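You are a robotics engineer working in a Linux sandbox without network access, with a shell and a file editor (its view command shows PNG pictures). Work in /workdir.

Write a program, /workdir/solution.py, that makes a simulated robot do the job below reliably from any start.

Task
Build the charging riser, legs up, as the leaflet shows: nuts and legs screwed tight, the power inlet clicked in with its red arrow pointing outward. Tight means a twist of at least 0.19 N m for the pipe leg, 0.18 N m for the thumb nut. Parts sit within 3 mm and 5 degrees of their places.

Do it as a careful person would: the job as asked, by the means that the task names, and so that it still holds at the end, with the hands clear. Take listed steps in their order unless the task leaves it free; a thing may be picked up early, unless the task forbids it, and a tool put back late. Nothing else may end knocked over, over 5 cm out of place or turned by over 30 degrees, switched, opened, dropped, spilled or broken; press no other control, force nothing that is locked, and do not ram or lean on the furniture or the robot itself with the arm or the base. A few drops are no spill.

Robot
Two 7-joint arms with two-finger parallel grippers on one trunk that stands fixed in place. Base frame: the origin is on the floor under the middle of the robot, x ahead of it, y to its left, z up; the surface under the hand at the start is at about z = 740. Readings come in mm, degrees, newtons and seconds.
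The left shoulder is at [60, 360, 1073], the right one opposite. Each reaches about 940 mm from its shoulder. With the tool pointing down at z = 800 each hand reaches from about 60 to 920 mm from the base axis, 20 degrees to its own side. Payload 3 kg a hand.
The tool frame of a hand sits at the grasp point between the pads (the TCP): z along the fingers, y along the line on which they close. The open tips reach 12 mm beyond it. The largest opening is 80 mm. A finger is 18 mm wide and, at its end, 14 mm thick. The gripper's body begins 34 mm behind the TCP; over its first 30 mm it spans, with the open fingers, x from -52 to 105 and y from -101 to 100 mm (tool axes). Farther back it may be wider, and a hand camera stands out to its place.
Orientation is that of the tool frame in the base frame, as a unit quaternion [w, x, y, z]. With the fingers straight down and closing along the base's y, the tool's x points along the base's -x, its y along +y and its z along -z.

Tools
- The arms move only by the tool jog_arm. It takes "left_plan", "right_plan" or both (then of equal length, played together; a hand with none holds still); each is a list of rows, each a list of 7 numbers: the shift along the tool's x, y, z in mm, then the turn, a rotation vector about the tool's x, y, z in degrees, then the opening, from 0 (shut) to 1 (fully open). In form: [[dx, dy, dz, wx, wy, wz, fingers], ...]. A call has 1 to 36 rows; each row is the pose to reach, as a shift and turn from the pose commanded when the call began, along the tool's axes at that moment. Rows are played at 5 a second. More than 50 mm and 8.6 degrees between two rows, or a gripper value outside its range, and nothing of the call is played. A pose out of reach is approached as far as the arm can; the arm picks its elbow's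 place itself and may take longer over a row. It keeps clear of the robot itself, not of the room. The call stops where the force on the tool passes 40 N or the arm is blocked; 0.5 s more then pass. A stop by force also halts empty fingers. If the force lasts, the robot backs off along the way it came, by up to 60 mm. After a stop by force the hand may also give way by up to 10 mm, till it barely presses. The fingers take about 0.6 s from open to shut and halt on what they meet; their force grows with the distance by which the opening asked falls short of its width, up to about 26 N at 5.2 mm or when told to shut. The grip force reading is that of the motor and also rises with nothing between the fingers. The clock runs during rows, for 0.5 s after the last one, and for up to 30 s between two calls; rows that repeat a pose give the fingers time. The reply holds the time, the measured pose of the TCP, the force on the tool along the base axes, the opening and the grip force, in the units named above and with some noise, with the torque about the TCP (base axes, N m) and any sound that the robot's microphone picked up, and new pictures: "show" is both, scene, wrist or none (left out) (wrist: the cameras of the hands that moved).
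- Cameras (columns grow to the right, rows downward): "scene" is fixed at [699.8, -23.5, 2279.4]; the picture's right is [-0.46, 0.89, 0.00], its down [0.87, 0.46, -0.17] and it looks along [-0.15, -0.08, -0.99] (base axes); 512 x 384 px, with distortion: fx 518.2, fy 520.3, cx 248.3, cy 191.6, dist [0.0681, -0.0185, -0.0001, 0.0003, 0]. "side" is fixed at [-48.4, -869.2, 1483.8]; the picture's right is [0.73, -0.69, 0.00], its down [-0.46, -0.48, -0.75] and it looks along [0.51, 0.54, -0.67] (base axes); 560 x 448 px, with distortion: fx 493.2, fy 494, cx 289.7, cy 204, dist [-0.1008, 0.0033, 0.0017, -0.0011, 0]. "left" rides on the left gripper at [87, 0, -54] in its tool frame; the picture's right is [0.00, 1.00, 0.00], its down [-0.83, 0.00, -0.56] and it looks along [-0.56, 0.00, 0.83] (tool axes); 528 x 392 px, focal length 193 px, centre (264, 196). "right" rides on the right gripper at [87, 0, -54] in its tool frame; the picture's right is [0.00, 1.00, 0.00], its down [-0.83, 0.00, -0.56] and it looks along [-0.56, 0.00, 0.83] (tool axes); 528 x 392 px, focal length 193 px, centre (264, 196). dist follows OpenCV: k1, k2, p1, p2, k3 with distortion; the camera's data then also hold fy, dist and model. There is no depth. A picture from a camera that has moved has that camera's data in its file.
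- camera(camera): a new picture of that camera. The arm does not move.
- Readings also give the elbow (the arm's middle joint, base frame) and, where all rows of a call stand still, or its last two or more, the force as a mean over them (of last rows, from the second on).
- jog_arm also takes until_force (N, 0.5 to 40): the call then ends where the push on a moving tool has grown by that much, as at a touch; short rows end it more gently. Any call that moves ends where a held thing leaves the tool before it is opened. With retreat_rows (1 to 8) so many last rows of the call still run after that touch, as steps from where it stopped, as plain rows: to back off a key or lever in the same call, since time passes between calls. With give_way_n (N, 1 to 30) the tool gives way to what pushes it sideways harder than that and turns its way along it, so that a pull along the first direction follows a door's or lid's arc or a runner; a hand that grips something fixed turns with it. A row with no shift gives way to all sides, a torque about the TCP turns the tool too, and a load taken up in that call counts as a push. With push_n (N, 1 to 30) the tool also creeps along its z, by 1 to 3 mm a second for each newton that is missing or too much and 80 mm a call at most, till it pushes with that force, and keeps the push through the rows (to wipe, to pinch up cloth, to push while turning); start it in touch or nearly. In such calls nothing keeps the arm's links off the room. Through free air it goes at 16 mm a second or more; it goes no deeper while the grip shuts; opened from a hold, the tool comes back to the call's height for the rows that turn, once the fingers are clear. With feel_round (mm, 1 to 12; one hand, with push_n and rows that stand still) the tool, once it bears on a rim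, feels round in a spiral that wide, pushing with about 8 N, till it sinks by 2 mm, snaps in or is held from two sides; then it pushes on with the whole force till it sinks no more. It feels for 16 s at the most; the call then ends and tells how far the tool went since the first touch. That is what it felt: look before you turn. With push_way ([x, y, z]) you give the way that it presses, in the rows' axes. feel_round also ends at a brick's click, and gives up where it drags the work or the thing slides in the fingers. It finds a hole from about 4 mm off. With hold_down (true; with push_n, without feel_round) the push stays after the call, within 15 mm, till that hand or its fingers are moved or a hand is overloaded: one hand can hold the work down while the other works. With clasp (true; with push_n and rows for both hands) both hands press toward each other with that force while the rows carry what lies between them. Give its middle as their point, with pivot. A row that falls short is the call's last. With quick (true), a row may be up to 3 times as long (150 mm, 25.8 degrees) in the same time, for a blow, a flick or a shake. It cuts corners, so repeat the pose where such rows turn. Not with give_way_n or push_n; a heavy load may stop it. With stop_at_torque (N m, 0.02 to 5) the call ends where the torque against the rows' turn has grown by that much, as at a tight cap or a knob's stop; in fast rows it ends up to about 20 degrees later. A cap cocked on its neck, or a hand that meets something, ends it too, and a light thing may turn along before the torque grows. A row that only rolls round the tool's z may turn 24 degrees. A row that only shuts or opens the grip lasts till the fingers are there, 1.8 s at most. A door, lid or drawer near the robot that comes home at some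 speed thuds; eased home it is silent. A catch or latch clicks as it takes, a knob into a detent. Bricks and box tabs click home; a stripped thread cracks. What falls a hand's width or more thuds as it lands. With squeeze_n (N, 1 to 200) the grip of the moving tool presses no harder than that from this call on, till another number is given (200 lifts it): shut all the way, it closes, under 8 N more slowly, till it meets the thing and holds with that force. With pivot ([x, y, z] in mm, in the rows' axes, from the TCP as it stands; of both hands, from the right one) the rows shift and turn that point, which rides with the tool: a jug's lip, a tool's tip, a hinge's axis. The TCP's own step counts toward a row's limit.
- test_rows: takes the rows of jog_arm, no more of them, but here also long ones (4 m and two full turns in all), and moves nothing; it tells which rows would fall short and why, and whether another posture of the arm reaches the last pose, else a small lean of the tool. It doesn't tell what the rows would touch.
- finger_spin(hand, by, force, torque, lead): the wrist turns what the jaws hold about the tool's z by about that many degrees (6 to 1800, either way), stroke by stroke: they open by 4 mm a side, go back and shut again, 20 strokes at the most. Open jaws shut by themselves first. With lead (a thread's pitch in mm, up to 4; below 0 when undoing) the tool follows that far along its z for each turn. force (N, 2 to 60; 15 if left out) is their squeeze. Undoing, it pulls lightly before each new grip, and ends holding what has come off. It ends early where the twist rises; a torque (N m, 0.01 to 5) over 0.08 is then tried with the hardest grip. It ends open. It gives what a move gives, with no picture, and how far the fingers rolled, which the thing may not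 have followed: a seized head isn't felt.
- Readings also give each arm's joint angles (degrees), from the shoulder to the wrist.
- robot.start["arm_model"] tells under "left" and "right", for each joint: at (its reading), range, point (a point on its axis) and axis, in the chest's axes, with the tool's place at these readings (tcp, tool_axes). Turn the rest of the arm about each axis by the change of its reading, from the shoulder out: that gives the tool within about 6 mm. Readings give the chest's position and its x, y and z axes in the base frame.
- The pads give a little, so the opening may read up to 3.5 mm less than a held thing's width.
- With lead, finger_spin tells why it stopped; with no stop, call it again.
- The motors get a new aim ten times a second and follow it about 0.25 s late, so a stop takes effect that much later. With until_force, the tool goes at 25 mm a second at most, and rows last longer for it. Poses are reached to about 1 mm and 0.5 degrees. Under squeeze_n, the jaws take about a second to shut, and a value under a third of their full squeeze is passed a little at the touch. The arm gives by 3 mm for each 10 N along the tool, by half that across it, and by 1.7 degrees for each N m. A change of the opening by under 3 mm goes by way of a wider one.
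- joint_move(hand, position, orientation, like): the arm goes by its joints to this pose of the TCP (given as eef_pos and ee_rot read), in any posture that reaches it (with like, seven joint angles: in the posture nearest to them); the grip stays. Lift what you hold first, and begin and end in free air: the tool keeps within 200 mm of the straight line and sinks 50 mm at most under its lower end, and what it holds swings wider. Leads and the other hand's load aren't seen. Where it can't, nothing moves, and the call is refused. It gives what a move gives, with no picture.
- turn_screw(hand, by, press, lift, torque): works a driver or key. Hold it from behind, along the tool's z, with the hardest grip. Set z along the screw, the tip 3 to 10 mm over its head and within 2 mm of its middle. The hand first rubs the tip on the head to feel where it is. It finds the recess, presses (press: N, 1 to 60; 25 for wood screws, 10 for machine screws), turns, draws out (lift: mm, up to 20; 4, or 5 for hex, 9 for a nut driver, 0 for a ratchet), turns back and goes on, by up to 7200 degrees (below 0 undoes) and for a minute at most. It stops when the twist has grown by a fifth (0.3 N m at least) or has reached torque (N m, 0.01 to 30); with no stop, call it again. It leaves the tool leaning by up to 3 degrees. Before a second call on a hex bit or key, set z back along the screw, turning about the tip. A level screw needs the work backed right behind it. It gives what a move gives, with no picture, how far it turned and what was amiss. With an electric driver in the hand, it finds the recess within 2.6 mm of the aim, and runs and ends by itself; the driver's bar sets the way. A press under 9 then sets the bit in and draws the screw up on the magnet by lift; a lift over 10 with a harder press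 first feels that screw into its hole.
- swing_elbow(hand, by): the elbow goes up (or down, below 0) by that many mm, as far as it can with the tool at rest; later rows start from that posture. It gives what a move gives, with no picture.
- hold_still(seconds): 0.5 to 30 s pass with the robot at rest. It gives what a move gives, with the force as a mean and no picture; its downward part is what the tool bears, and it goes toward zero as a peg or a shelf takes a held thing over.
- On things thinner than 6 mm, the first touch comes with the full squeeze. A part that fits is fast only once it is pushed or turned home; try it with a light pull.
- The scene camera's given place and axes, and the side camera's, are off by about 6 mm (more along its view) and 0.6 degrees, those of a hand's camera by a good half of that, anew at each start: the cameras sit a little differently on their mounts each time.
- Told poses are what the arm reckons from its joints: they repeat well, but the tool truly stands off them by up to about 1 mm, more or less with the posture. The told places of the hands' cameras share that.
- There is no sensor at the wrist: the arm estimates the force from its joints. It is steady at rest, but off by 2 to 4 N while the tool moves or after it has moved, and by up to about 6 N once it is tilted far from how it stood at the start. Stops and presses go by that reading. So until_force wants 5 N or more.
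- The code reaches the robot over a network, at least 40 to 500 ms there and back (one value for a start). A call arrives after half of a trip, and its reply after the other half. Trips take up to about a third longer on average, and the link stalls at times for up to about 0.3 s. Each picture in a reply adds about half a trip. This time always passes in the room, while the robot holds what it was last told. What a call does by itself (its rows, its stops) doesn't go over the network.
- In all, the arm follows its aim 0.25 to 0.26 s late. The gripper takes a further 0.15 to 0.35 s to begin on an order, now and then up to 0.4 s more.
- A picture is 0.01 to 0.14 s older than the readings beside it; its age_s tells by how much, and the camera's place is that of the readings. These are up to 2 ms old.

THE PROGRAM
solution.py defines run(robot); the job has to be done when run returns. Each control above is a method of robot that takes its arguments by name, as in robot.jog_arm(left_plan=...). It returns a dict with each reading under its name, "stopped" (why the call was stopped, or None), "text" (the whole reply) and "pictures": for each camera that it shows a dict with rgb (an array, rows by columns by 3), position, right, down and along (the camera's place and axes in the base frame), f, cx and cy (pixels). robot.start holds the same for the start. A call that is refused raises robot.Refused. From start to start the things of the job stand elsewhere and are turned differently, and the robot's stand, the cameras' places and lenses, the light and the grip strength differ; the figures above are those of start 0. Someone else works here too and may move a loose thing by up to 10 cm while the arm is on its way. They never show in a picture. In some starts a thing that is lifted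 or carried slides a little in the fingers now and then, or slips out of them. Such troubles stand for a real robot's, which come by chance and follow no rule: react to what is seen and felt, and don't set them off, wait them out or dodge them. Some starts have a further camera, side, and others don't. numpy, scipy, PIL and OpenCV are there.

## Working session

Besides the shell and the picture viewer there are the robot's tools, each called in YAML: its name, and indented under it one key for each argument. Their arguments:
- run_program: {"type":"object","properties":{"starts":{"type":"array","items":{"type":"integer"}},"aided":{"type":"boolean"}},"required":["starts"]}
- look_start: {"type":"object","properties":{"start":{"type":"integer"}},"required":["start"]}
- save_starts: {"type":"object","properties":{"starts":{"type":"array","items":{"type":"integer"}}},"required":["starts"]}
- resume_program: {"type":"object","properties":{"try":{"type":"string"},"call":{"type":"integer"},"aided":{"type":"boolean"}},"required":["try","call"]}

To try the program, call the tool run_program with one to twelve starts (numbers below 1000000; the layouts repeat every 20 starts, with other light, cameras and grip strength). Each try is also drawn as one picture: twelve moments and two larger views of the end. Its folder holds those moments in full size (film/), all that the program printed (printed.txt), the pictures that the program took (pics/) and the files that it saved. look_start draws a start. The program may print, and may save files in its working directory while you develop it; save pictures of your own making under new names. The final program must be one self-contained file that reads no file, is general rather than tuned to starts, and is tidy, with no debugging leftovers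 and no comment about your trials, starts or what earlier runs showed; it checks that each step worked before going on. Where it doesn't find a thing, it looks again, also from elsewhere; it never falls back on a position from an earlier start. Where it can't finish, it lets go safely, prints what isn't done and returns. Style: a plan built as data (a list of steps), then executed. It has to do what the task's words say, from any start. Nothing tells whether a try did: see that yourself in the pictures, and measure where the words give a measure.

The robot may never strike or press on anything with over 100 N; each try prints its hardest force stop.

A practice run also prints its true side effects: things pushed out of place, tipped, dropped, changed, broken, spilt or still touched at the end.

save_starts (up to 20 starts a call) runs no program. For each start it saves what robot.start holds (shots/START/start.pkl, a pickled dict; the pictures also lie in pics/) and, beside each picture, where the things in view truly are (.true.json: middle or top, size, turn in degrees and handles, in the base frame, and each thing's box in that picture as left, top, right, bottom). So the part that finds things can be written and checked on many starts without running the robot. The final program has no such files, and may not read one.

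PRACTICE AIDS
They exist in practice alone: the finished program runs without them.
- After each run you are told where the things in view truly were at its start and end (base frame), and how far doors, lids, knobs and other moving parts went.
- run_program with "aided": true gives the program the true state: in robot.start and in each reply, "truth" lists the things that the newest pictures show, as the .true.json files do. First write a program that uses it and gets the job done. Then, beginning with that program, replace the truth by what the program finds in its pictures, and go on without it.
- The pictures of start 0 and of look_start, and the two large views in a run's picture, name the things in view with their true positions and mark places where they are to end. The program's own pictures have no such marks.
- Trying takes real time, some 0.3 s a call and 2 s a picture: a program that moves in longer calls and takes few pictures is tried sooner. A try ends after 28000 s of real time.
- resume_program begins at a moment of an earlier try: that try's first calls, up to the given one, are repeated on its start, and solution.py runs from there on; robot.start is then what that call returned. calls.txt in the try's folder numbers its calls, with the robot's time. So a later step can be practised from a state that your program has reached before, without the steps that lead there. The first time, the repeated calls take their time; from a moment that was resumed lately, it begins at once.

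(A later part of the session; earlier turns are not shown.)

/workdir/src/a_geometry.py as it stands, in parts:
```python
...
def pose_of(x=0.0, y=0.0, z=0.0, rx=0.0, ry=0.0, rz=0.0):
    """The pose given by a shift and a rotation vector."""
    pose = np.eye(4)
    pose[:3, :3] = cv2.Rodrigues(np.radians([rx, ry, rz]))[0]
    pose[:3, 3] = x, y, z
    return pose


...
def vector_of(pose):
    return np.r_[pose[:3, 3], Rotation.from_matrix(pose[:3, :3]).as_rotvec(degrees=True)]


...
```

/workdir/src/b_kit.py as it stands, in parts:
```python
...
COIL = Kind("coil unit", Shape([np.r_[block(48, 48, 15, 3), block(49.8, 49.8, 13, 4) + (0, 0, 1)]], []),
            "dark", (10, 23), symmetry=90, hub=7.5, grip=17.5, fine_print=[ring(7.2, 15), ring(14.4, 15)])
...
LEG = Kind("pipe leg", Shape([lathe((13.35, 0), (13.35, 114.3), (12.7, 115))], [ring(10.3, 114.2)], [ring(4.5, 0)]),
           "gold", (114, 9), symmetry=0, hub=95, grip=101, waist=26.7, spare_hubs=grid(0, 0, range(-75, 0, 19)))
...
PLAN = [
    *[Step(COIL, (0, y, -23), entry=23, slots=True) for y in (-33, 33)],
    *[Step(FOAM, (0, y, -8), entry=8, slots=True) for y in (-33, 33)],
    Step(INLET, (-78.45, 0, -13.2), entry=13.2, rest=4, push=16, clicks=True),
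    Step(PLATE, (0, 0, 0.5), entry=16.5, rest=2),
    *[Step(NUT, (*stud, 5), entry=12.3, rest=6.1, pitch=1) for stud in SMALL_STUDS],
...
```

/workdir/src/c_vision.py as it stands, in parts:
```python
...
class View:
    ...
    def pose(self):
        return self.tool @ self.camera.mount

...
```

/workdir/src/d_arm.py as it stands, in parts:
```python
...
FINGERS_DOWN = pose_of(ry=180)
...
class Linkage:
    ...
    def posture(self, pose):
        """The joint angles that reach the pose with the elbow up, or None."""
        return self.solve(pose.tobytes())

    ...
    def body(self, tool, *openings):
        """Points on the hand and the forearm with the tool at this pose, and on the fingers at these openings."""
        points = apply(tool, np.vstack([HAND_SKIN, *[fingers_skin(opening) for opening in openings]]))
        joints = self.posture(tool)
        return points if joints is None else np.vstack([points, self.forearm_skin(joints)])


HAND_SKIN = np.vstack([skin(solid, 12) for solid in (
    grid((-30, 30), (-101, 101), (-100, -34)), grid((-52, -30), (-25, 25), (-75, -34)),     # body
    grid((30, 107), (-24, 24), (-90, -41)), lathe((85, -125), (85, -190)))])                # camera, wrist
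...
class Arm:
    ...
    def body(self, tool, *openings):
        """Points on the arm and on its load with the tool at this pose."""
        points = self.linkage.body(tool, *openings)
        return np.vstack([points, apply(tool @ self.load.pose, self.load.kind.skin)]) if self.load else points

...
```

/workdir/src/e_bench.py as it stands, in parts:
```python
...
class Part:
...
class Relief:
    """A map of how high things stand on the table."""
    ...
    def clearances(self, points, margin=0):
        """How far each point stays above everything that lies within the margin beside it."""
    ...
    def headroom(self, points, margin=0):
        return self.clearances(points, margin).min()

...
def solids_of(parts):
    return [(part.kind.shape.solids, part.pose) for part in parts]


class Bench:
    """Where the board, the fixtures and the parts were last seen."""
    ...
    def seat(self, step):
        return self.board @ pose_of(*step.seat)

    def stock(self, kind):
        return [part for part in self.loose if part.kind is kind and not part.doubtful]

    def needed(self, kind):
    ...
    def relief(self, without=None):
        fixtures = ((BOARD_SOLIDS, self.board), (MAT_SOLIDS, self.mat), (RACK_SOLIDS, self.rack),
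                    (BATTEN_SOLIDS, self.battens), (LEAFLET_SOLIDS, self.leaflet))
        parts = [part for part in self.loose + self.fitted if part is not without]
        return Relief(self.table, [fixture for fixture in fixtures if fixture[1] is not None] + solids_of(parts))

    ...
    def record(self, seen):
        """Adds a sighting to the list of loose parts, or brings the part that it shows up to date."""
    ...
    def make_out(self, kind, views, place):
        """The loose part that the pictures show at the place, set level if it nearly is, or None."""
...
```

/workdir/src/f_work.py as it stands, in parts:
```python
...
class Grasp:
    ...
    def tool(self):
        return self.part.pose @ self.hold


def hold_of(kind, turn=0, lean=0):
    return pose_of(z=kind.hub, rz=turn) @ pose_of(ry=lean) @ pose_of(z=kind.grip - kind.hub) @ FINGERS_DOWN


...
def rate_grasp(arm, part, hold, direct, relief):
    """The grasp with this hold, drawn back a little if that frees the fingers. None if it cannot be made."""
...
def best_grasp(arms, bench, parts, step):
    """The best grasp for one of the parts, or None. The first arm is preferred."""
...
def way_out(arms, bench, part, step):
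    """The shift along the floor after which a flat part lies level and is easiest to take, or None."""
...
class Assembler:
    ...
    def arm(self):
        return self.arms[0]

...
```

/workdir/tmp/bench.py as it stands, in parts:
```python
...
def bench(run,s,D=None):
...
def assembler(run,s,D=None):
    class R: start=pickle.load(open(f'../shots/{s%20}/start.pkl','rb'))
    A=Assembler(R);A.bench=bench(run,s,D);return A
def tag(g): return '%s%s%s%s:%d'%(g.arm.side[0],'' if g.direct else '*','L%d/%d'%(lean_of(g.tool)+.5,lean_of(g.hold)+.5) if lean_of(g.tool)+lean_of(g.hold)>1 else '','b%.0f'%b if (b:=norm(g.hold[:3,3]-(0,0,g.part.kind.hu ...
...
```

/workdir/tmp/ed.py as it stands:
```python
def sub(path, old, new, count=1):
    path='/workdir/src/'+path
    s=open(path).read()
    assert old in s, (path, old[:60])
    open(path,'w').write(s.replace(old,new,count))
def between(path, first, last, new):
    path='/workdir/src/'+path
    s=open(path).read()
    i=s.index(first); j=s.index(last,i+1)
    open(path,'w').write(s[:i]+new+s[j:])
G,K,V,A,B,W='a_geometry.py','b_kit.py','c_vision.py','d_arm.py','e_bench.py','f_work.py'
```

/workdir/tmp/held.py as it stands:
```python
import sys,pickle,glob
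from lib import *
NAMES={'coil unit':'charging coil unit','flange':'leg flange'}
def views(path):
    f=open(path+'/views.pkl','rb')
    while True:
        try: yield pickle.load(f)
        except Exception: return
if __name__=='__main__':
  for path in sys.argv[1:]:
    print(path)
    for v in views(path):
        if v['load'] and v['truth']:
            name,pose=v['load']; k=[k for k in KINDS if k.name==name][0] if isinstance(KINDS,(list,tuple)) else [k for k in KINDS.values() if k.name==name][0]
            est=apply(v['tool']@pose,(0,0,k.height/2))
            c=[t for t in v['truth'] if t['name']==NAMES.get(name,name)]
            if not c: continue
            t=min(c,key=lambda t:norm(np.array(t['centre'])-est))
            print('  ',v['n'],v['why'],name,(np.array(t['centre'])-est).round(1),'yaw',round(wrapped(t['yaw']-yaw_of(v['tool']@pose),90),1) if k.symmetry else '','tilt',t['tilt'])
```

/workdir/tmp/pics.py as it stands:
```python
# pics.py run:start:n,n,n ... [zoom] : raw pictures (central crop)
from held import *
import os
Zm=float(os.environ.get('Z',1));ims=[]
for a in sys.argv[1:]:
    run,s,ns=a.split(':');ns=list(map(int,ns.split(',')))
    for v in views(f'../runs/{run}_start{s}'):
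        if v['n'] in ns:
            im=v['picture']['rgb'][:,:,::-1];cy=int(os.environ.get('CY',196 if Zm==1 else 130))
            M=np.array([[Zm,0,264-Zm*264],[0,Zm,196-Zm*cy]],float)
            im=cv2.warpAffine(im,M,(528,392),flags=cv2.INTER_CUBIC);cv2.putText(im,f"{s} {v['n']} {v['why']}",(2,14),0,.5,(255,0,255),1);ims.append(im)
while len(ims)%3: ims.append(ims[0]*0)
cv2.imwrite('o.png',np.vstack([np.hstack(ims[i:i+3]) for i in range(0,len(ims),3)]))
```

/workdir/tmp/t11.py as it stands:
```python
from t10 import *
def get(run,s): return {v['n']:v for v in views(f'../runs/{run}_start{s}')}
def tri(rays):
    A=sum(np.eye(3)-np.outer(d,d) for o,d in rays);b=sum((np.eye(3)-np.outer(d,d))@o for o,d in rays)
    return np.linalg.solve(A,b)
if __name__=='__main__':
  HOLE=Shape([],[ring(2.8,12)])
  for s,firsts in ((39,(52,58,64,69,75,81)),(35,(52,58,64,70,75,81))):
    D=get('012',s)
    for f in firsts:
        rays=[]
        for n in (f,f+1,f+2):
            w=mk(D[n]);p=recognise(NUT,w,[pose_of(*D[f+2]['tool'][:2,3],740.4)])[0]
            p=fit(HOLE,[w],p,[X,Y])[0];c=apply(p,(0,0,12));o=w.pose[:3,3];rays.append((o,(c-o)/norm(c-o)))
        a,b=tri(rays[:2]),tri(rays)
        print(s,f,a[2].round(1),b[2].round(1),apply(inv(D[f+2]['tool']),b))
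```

```bash
cd /workdir/tmp && python - <<'E'
from ed import *
sub(B,'''        return [part for part in self.loose
                if not part.doubtful and Relief(self.table, solids_of([part])).headroom(points, 2) < 0]''','''        return [part for part in self.loose if not part.doubtful and Relief(0, solids_of([part])).headroom(points, 2) < 0]''')
E
cat > t46.py <<'E'
from bench import *
def upto(A,n):
    for p in A.bench.loose: p.doubtful=False
    for st in PLAN[:n]:
        p=A.bench.stock(st.kind)[0];A.bench.loose.remove(p);A.bench.fitted.append(Part(st.kind,A.bench.seat(st)))
def show(A,g):
    if not g: print(None);return
    r=A.bench.relief(without=g.part);body=g.arm.linkage.body(g.tool,g.opening);c=r.clearances(body)
    print(tag(g),g.cramped,g.blocked,vector_of(g.tool@FINGERS_DOWN),g.arm.linkage.posture(g.tool).round(),'clash',(c<0).sum(),c.min(),np.argmin(c),len(HAND_SKIN),len(body),body[np.argmin(c)])
if __name__=='__main__':
    A=assembler('028',59);upto(A,1);b=A.bench;p=b.stock(COIL)[0];p.pose=pose_of(856,-388.8,b.table,rz=-99);print(vector_of(b.leaflet))
    show(A,best_grasp(A.arms,b,[p],PLAN[1]))
    for lean in range(0,50,6):
      for turn in range(0,360,90):
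        g=rate_grasp(A.arms[1],p,hold_of(COIL,turn,lean),False,b.relief(without=p))
        if g: print(lean,turn,end=' ');show(A,g)
        g=lean and rate_grasp(A.arms[1],p,hold_of(COIL,turn,-lean),False,b.relief(without=p))
        if g: print(-lean,turn,end=' ');show(A,g)
    b.loose.remove(p);print(way_out(A.arms,b,p,PLAN[1]))
    D=get('028',44);A=assembler('025',65)
    A.bench=Bench(pose_of(576.15,-31.09,770.6,rz=-5.96),[mk(D[n]) for n in D if 12<=n<=23]);upto(A,15);b=A.bench;b.loose.remove(b.stock(LEG)[0]);print(vector_of(b.leaflet))
    seen=b.make_out(LEG,[mk(D[n]) for n in (126,127,128,129)],np.array([760,50,758.]));b.record(seen)
    for k in range(2):
        print(seen.pose[:3,2]);show(A,best_grasp(A.arms,b,[seen],PLAN[15]));seen.pose=seen.pose@pose_of(z=115,ry=180)
E
python t46.py; python pics.py 028:59:47,48,49 028:44:125,130,131; ls ../runs/028_start59/film | head -30
```

```text
[839.08 -66.45 741.29   0.     0.   -10.88]
r*L18/18:266 True True [ 852.95 -388.32  758.3    -1.41  -17.96   -8.93] [-2. 63. -0. 73. -4. 27. 11.] clash 17 -91.38298147910871 101 1190 1954 [ 886.55 -291.38  799.91]
-6 90 r*L6/6:277 True True [ 854.97 -388.64  758.74   -0.47   -5.99   -8.99] [-2. 69. -0. 56. -1. 49.  8.] clash 19 -125.60516073311021 101 1190 1954 [ 896.73 -292.99  795.68]
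6 270 r*L6/6:279 True True [ 854.97 -388.64  758.74   -8.95    0.7   170.78] [  -2.   69.   -0.   56.   -1.   49. -172.] clash 20 -125.60516073311021 233 1190 1954 [ 896.73 -292.99  795.68]
-12 90 r*L12/12:275 True True [ 853.95 -388.47  758.57   -0.94  -11.98   -8.97] [-2. 65. -0. 66. -2. 37.  9.] clash 18 -123.22413287052359 101 1190 1954 [ 891.75 -292.2   798.07]
12 270 r*L12/12:276 True True [ 853.95 -388.47  758.57  -17.88    1.41  170.11] [  -2.   65.   -0.   66.   -2.   37. -171.] clash 17 -123.22413287052359 233 1190 1954 [ 891.75 -292.2   798.07]
-18 90 r*L18/18:244 True True [ 852.95 -388.32  758.3    -1.41  -17.96   -8.93] [-2. 63. -0. 73. -4. 27. 11.] clash 17 -91.38298147910871 101 1190 1954 [ 886.55 -291.38  799.91]
18 270 r*L18/18:245 True True [ 852.95 -388.32  758.3   -26.77    2.11  168.99] [  -2.   63.   -0.   73.   -4.   27. -169.] clash 17 -91.38298147910871 233 1190 1954 [ 886.55 -291.38  799.91]
-24 90 r*L24/24:251 True True [ 851.98 -388.16  757.93   -1.88  -23.95   -8.87] [-2. 61. -1. 78. -7. 17. 14.] clash 11 -100.10187859879534 101 1190 1954 [ 881.19 -290.53  801.19]
24 270 r*L24/24:252 True True [ 851.98 -388.16  757.93  -35.59    2.8   167.43] [  -2.   61.   -1.   78.   -7.   17. -166.] clash 10 -100.10187859879534 233 1190 1954 [ 881.19 -290.53  801.19]
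-30 90 r*L30/30:244 True True [ 851.06 -388.02  757.45   -2.36  -29.94   -8.79] [ -1.  61.  -3.  82. -12.   7.  19.] clash 16 -89.39486026082841 101 1190 1954 [ 875.73 -289.67  801.9 ]
30 270 r*L30/30:241 True True [ 851.06 -388.02  757.45  -44.33    3.49  165.44] [  -1.   61.   -3.   82.  -12.    7. -161.] clash 8 -89.39486026082841 233 1190 1954 [ 875.73 -289.67  801.9 ]
[-14.78  -6.12   0.  ]
00_0s.png
01_28s.png
02_55s.png
03_99s.png
04_135s.png
05_180s.png
06_225s.png
07_279s.png
08_362s.png
09_488s.png
10_613s.png
11_742s.pngTraceback (most recent call last):
  File "/workdir/tmp/t46.py", line 21, in <module>
    A.bench=Bench(pose_of(576.15,-31.09,770.6,rz=-5.96),[mk(D[n]) for n in D if 12<=n<=23]);upto(A,15);b=A.bench;b.loose.remove(b.stock(LEG)[0]);print(vector_of(b.leaflet))
            ~~~~~^^^^^^^^^^^^^^^^^^^^^^^^^^^^^^^^^^^^^^^^^^^^^^^^^^^^^^^^^^^^^^^^^^^^^^^^^^
  File "<string>", line 853, in __init__
  File "<string>", line 946, in notice
  File "<string>", line 931, in guesses
  File "<string>", line 380, in blobs
    val = self.func(instance)
  File "<string>", line 295, in shades
TypeError: unsupported operand type(s) for +: 'NoneType' and 'int'
```

View /workdir/tmp/o.png

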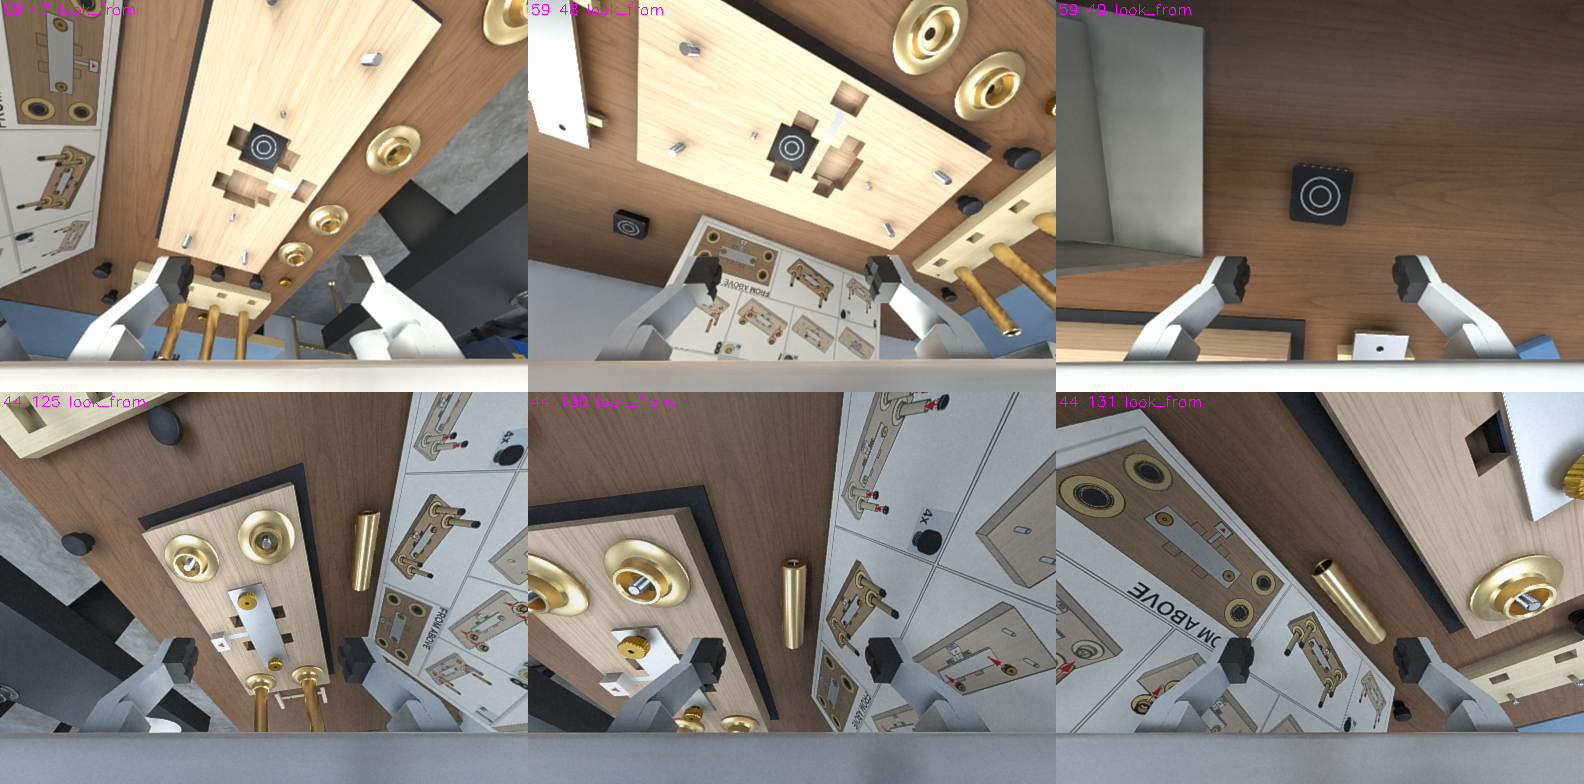

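View /workdir/runs/028_start59/film.png

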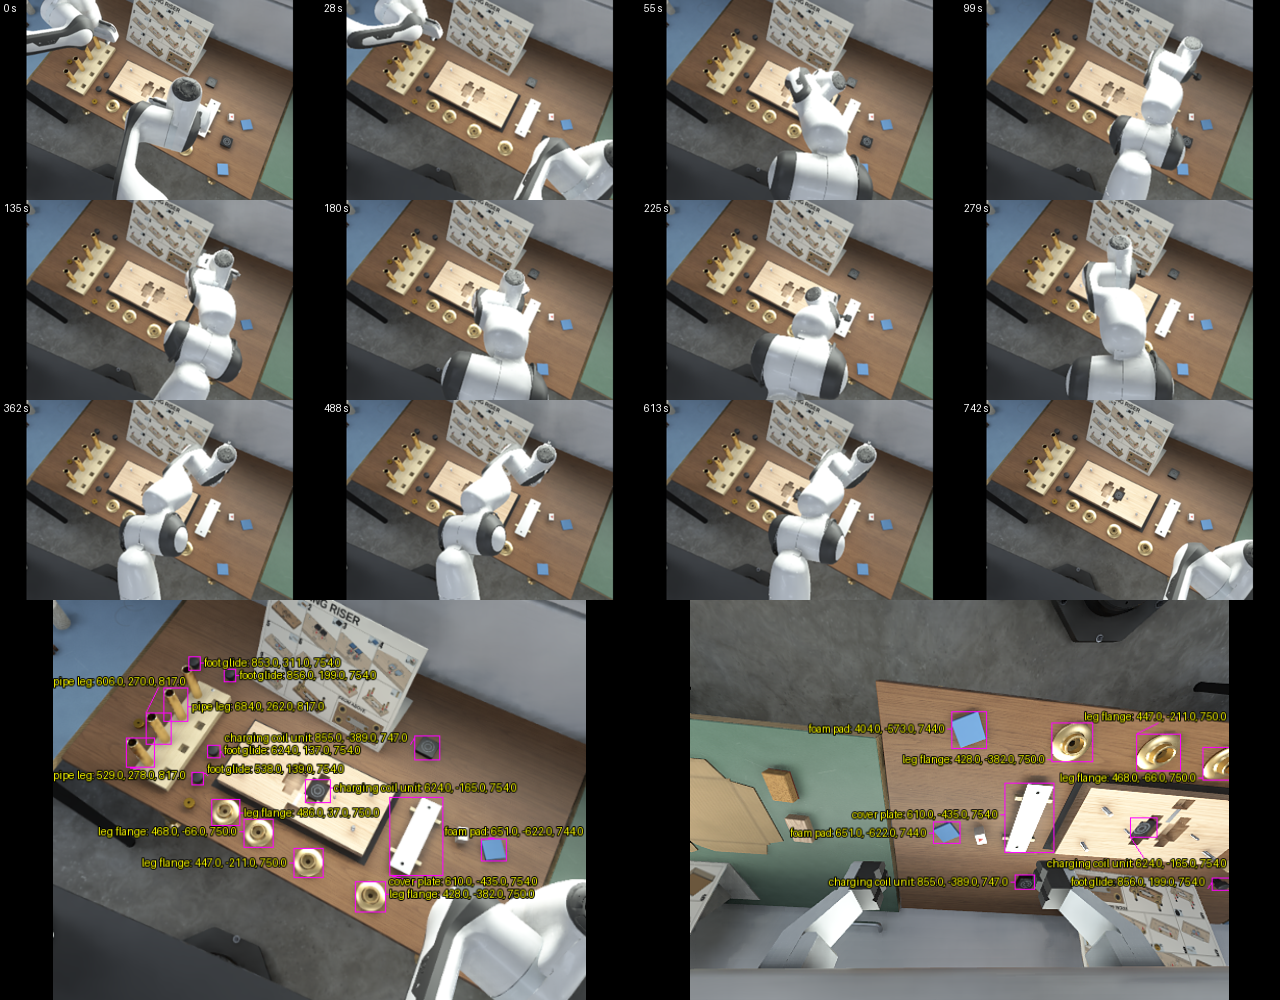

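```bash
cd /workdir && ls && wc -l src/*.py && cat build.py && cat tmp/t46.py
```

```text
build.py
pics
runs
shots
sm.sh
solution.py
src
src_bak1
src_bak2
src_bak3
src_bak4
src_bak5
start0
tmp
tr.sh
   114 src/a_geometry.py
   111 src/b_kit.py
   298 src/c_vision.py
   251 src/d_arm.py
    27 src/dev.py
   257 src/e_bench.py
    55 src/exp10.py
    43 src/exp11.py
    77 src/exp12.py
    53 src/exp13.py
    22 src/exp2.py
    32 src/exp3.py
    22 src/exp4.py
    42 src/exp5.py
    23 src/exp6.py
    43 src/exp7.py
    40 src/exp8.py
    31 src/exp9.py
    31 src/explib.py
   760 src/f_work.py
  2332 total
import sys,re
final='final' in sys.argv
parts=['a_geometry']+([] if final else ['dev'])+['b_kit','c_vision','d_arm','e_bench','f_work']+[a for a in sys.argv[1:] if a.startswith('exp')]
s=''.join(open(f'/workdir/src/{p}.py').read() for p in parts)
if final: s=''.join(l for l in s.splitlines(True) if '#DEV' not in l)
compile(s,'solution.py','exec')
open('/workdir/solution.py','w').write(s);print(len(s.splitlines()),'lines')
from bench import *
def upto(A,n):
    for p in A.bench.loose: p.doubtful=False
    for st in PLAN[:n]:
        p=A.bench.stock(st.kind)[0];A.bench.loose.remove(p);A.bench.fitted.append(Part(st.kind,A.bench.seat(st)))
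def show(A,g):
    if not g: print(None);return
    r=A.bench.relief(without=g.part);body=g.arm.linkage.body(g.tool,g.opening);c=r.clearances(body)
    print(tag(g),g.cramped,g.blocked,vector_of(g.tool@FINGERS_DOWN),g.arm.linkage.posture(g.tool).round(),'clash',(c<0).sum(),c.min(),np.argmin(c),len(HAND_SKIN),len(body),body[np.argmin(c)])
if __name__=='__main__':
    A=assembler('028',59);upto(A,1);b=A.bench;p=b.stock(COIL)[0];p.pose=pose_of(856,-388.8,b.table,rz=-99);print(vector_of(b.leaflet))
    show(A,best_grasp(A.arms,b,[p],PLAN[1]))
    for lean in range(0,50,6):
      for turn in range(0,360,90):
        g=rate_grasp(A.arms[1],p,hold_of(COIL,turn,lean),False,b.relief(without=p))
        if g: print(lean,turn,end=' ');show(A,g)
        g=lean and rate_grasp(A.arms[1],p,hold_of(COIL,turn,-lean),False,b.relief(without=p))
        if g: print(-lean,turn,end=' ');show(A,g)
    b.loose.remove(p);print(way_out(A.arms,b,p,PLAN[1]))
    D=get('028',44);A=assembler('025',65)
    A.bench=Bench(pose_of(576.15,-31.09,770.6,rz=-5.96),[mk(D[n]) for n in D if 12<=n<=23]);upto(A,15);b=A.bench;b.loose.remove(b.stock(LEG)[0]);print(vector_of(b.leaflet))
    seen=b.make_out(LEG,[mk(D[n]) for n in (126,127,128,129)],np.array([760,50,758.]));b.record(seen)
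    for k in range(2):
        print(seen.pose[:3,2]);show(A,best_grasp(A.arms,b,[seen],PLAN[15]));seen.pose=seen.pose@pose_of(z=115,ry=180)
```

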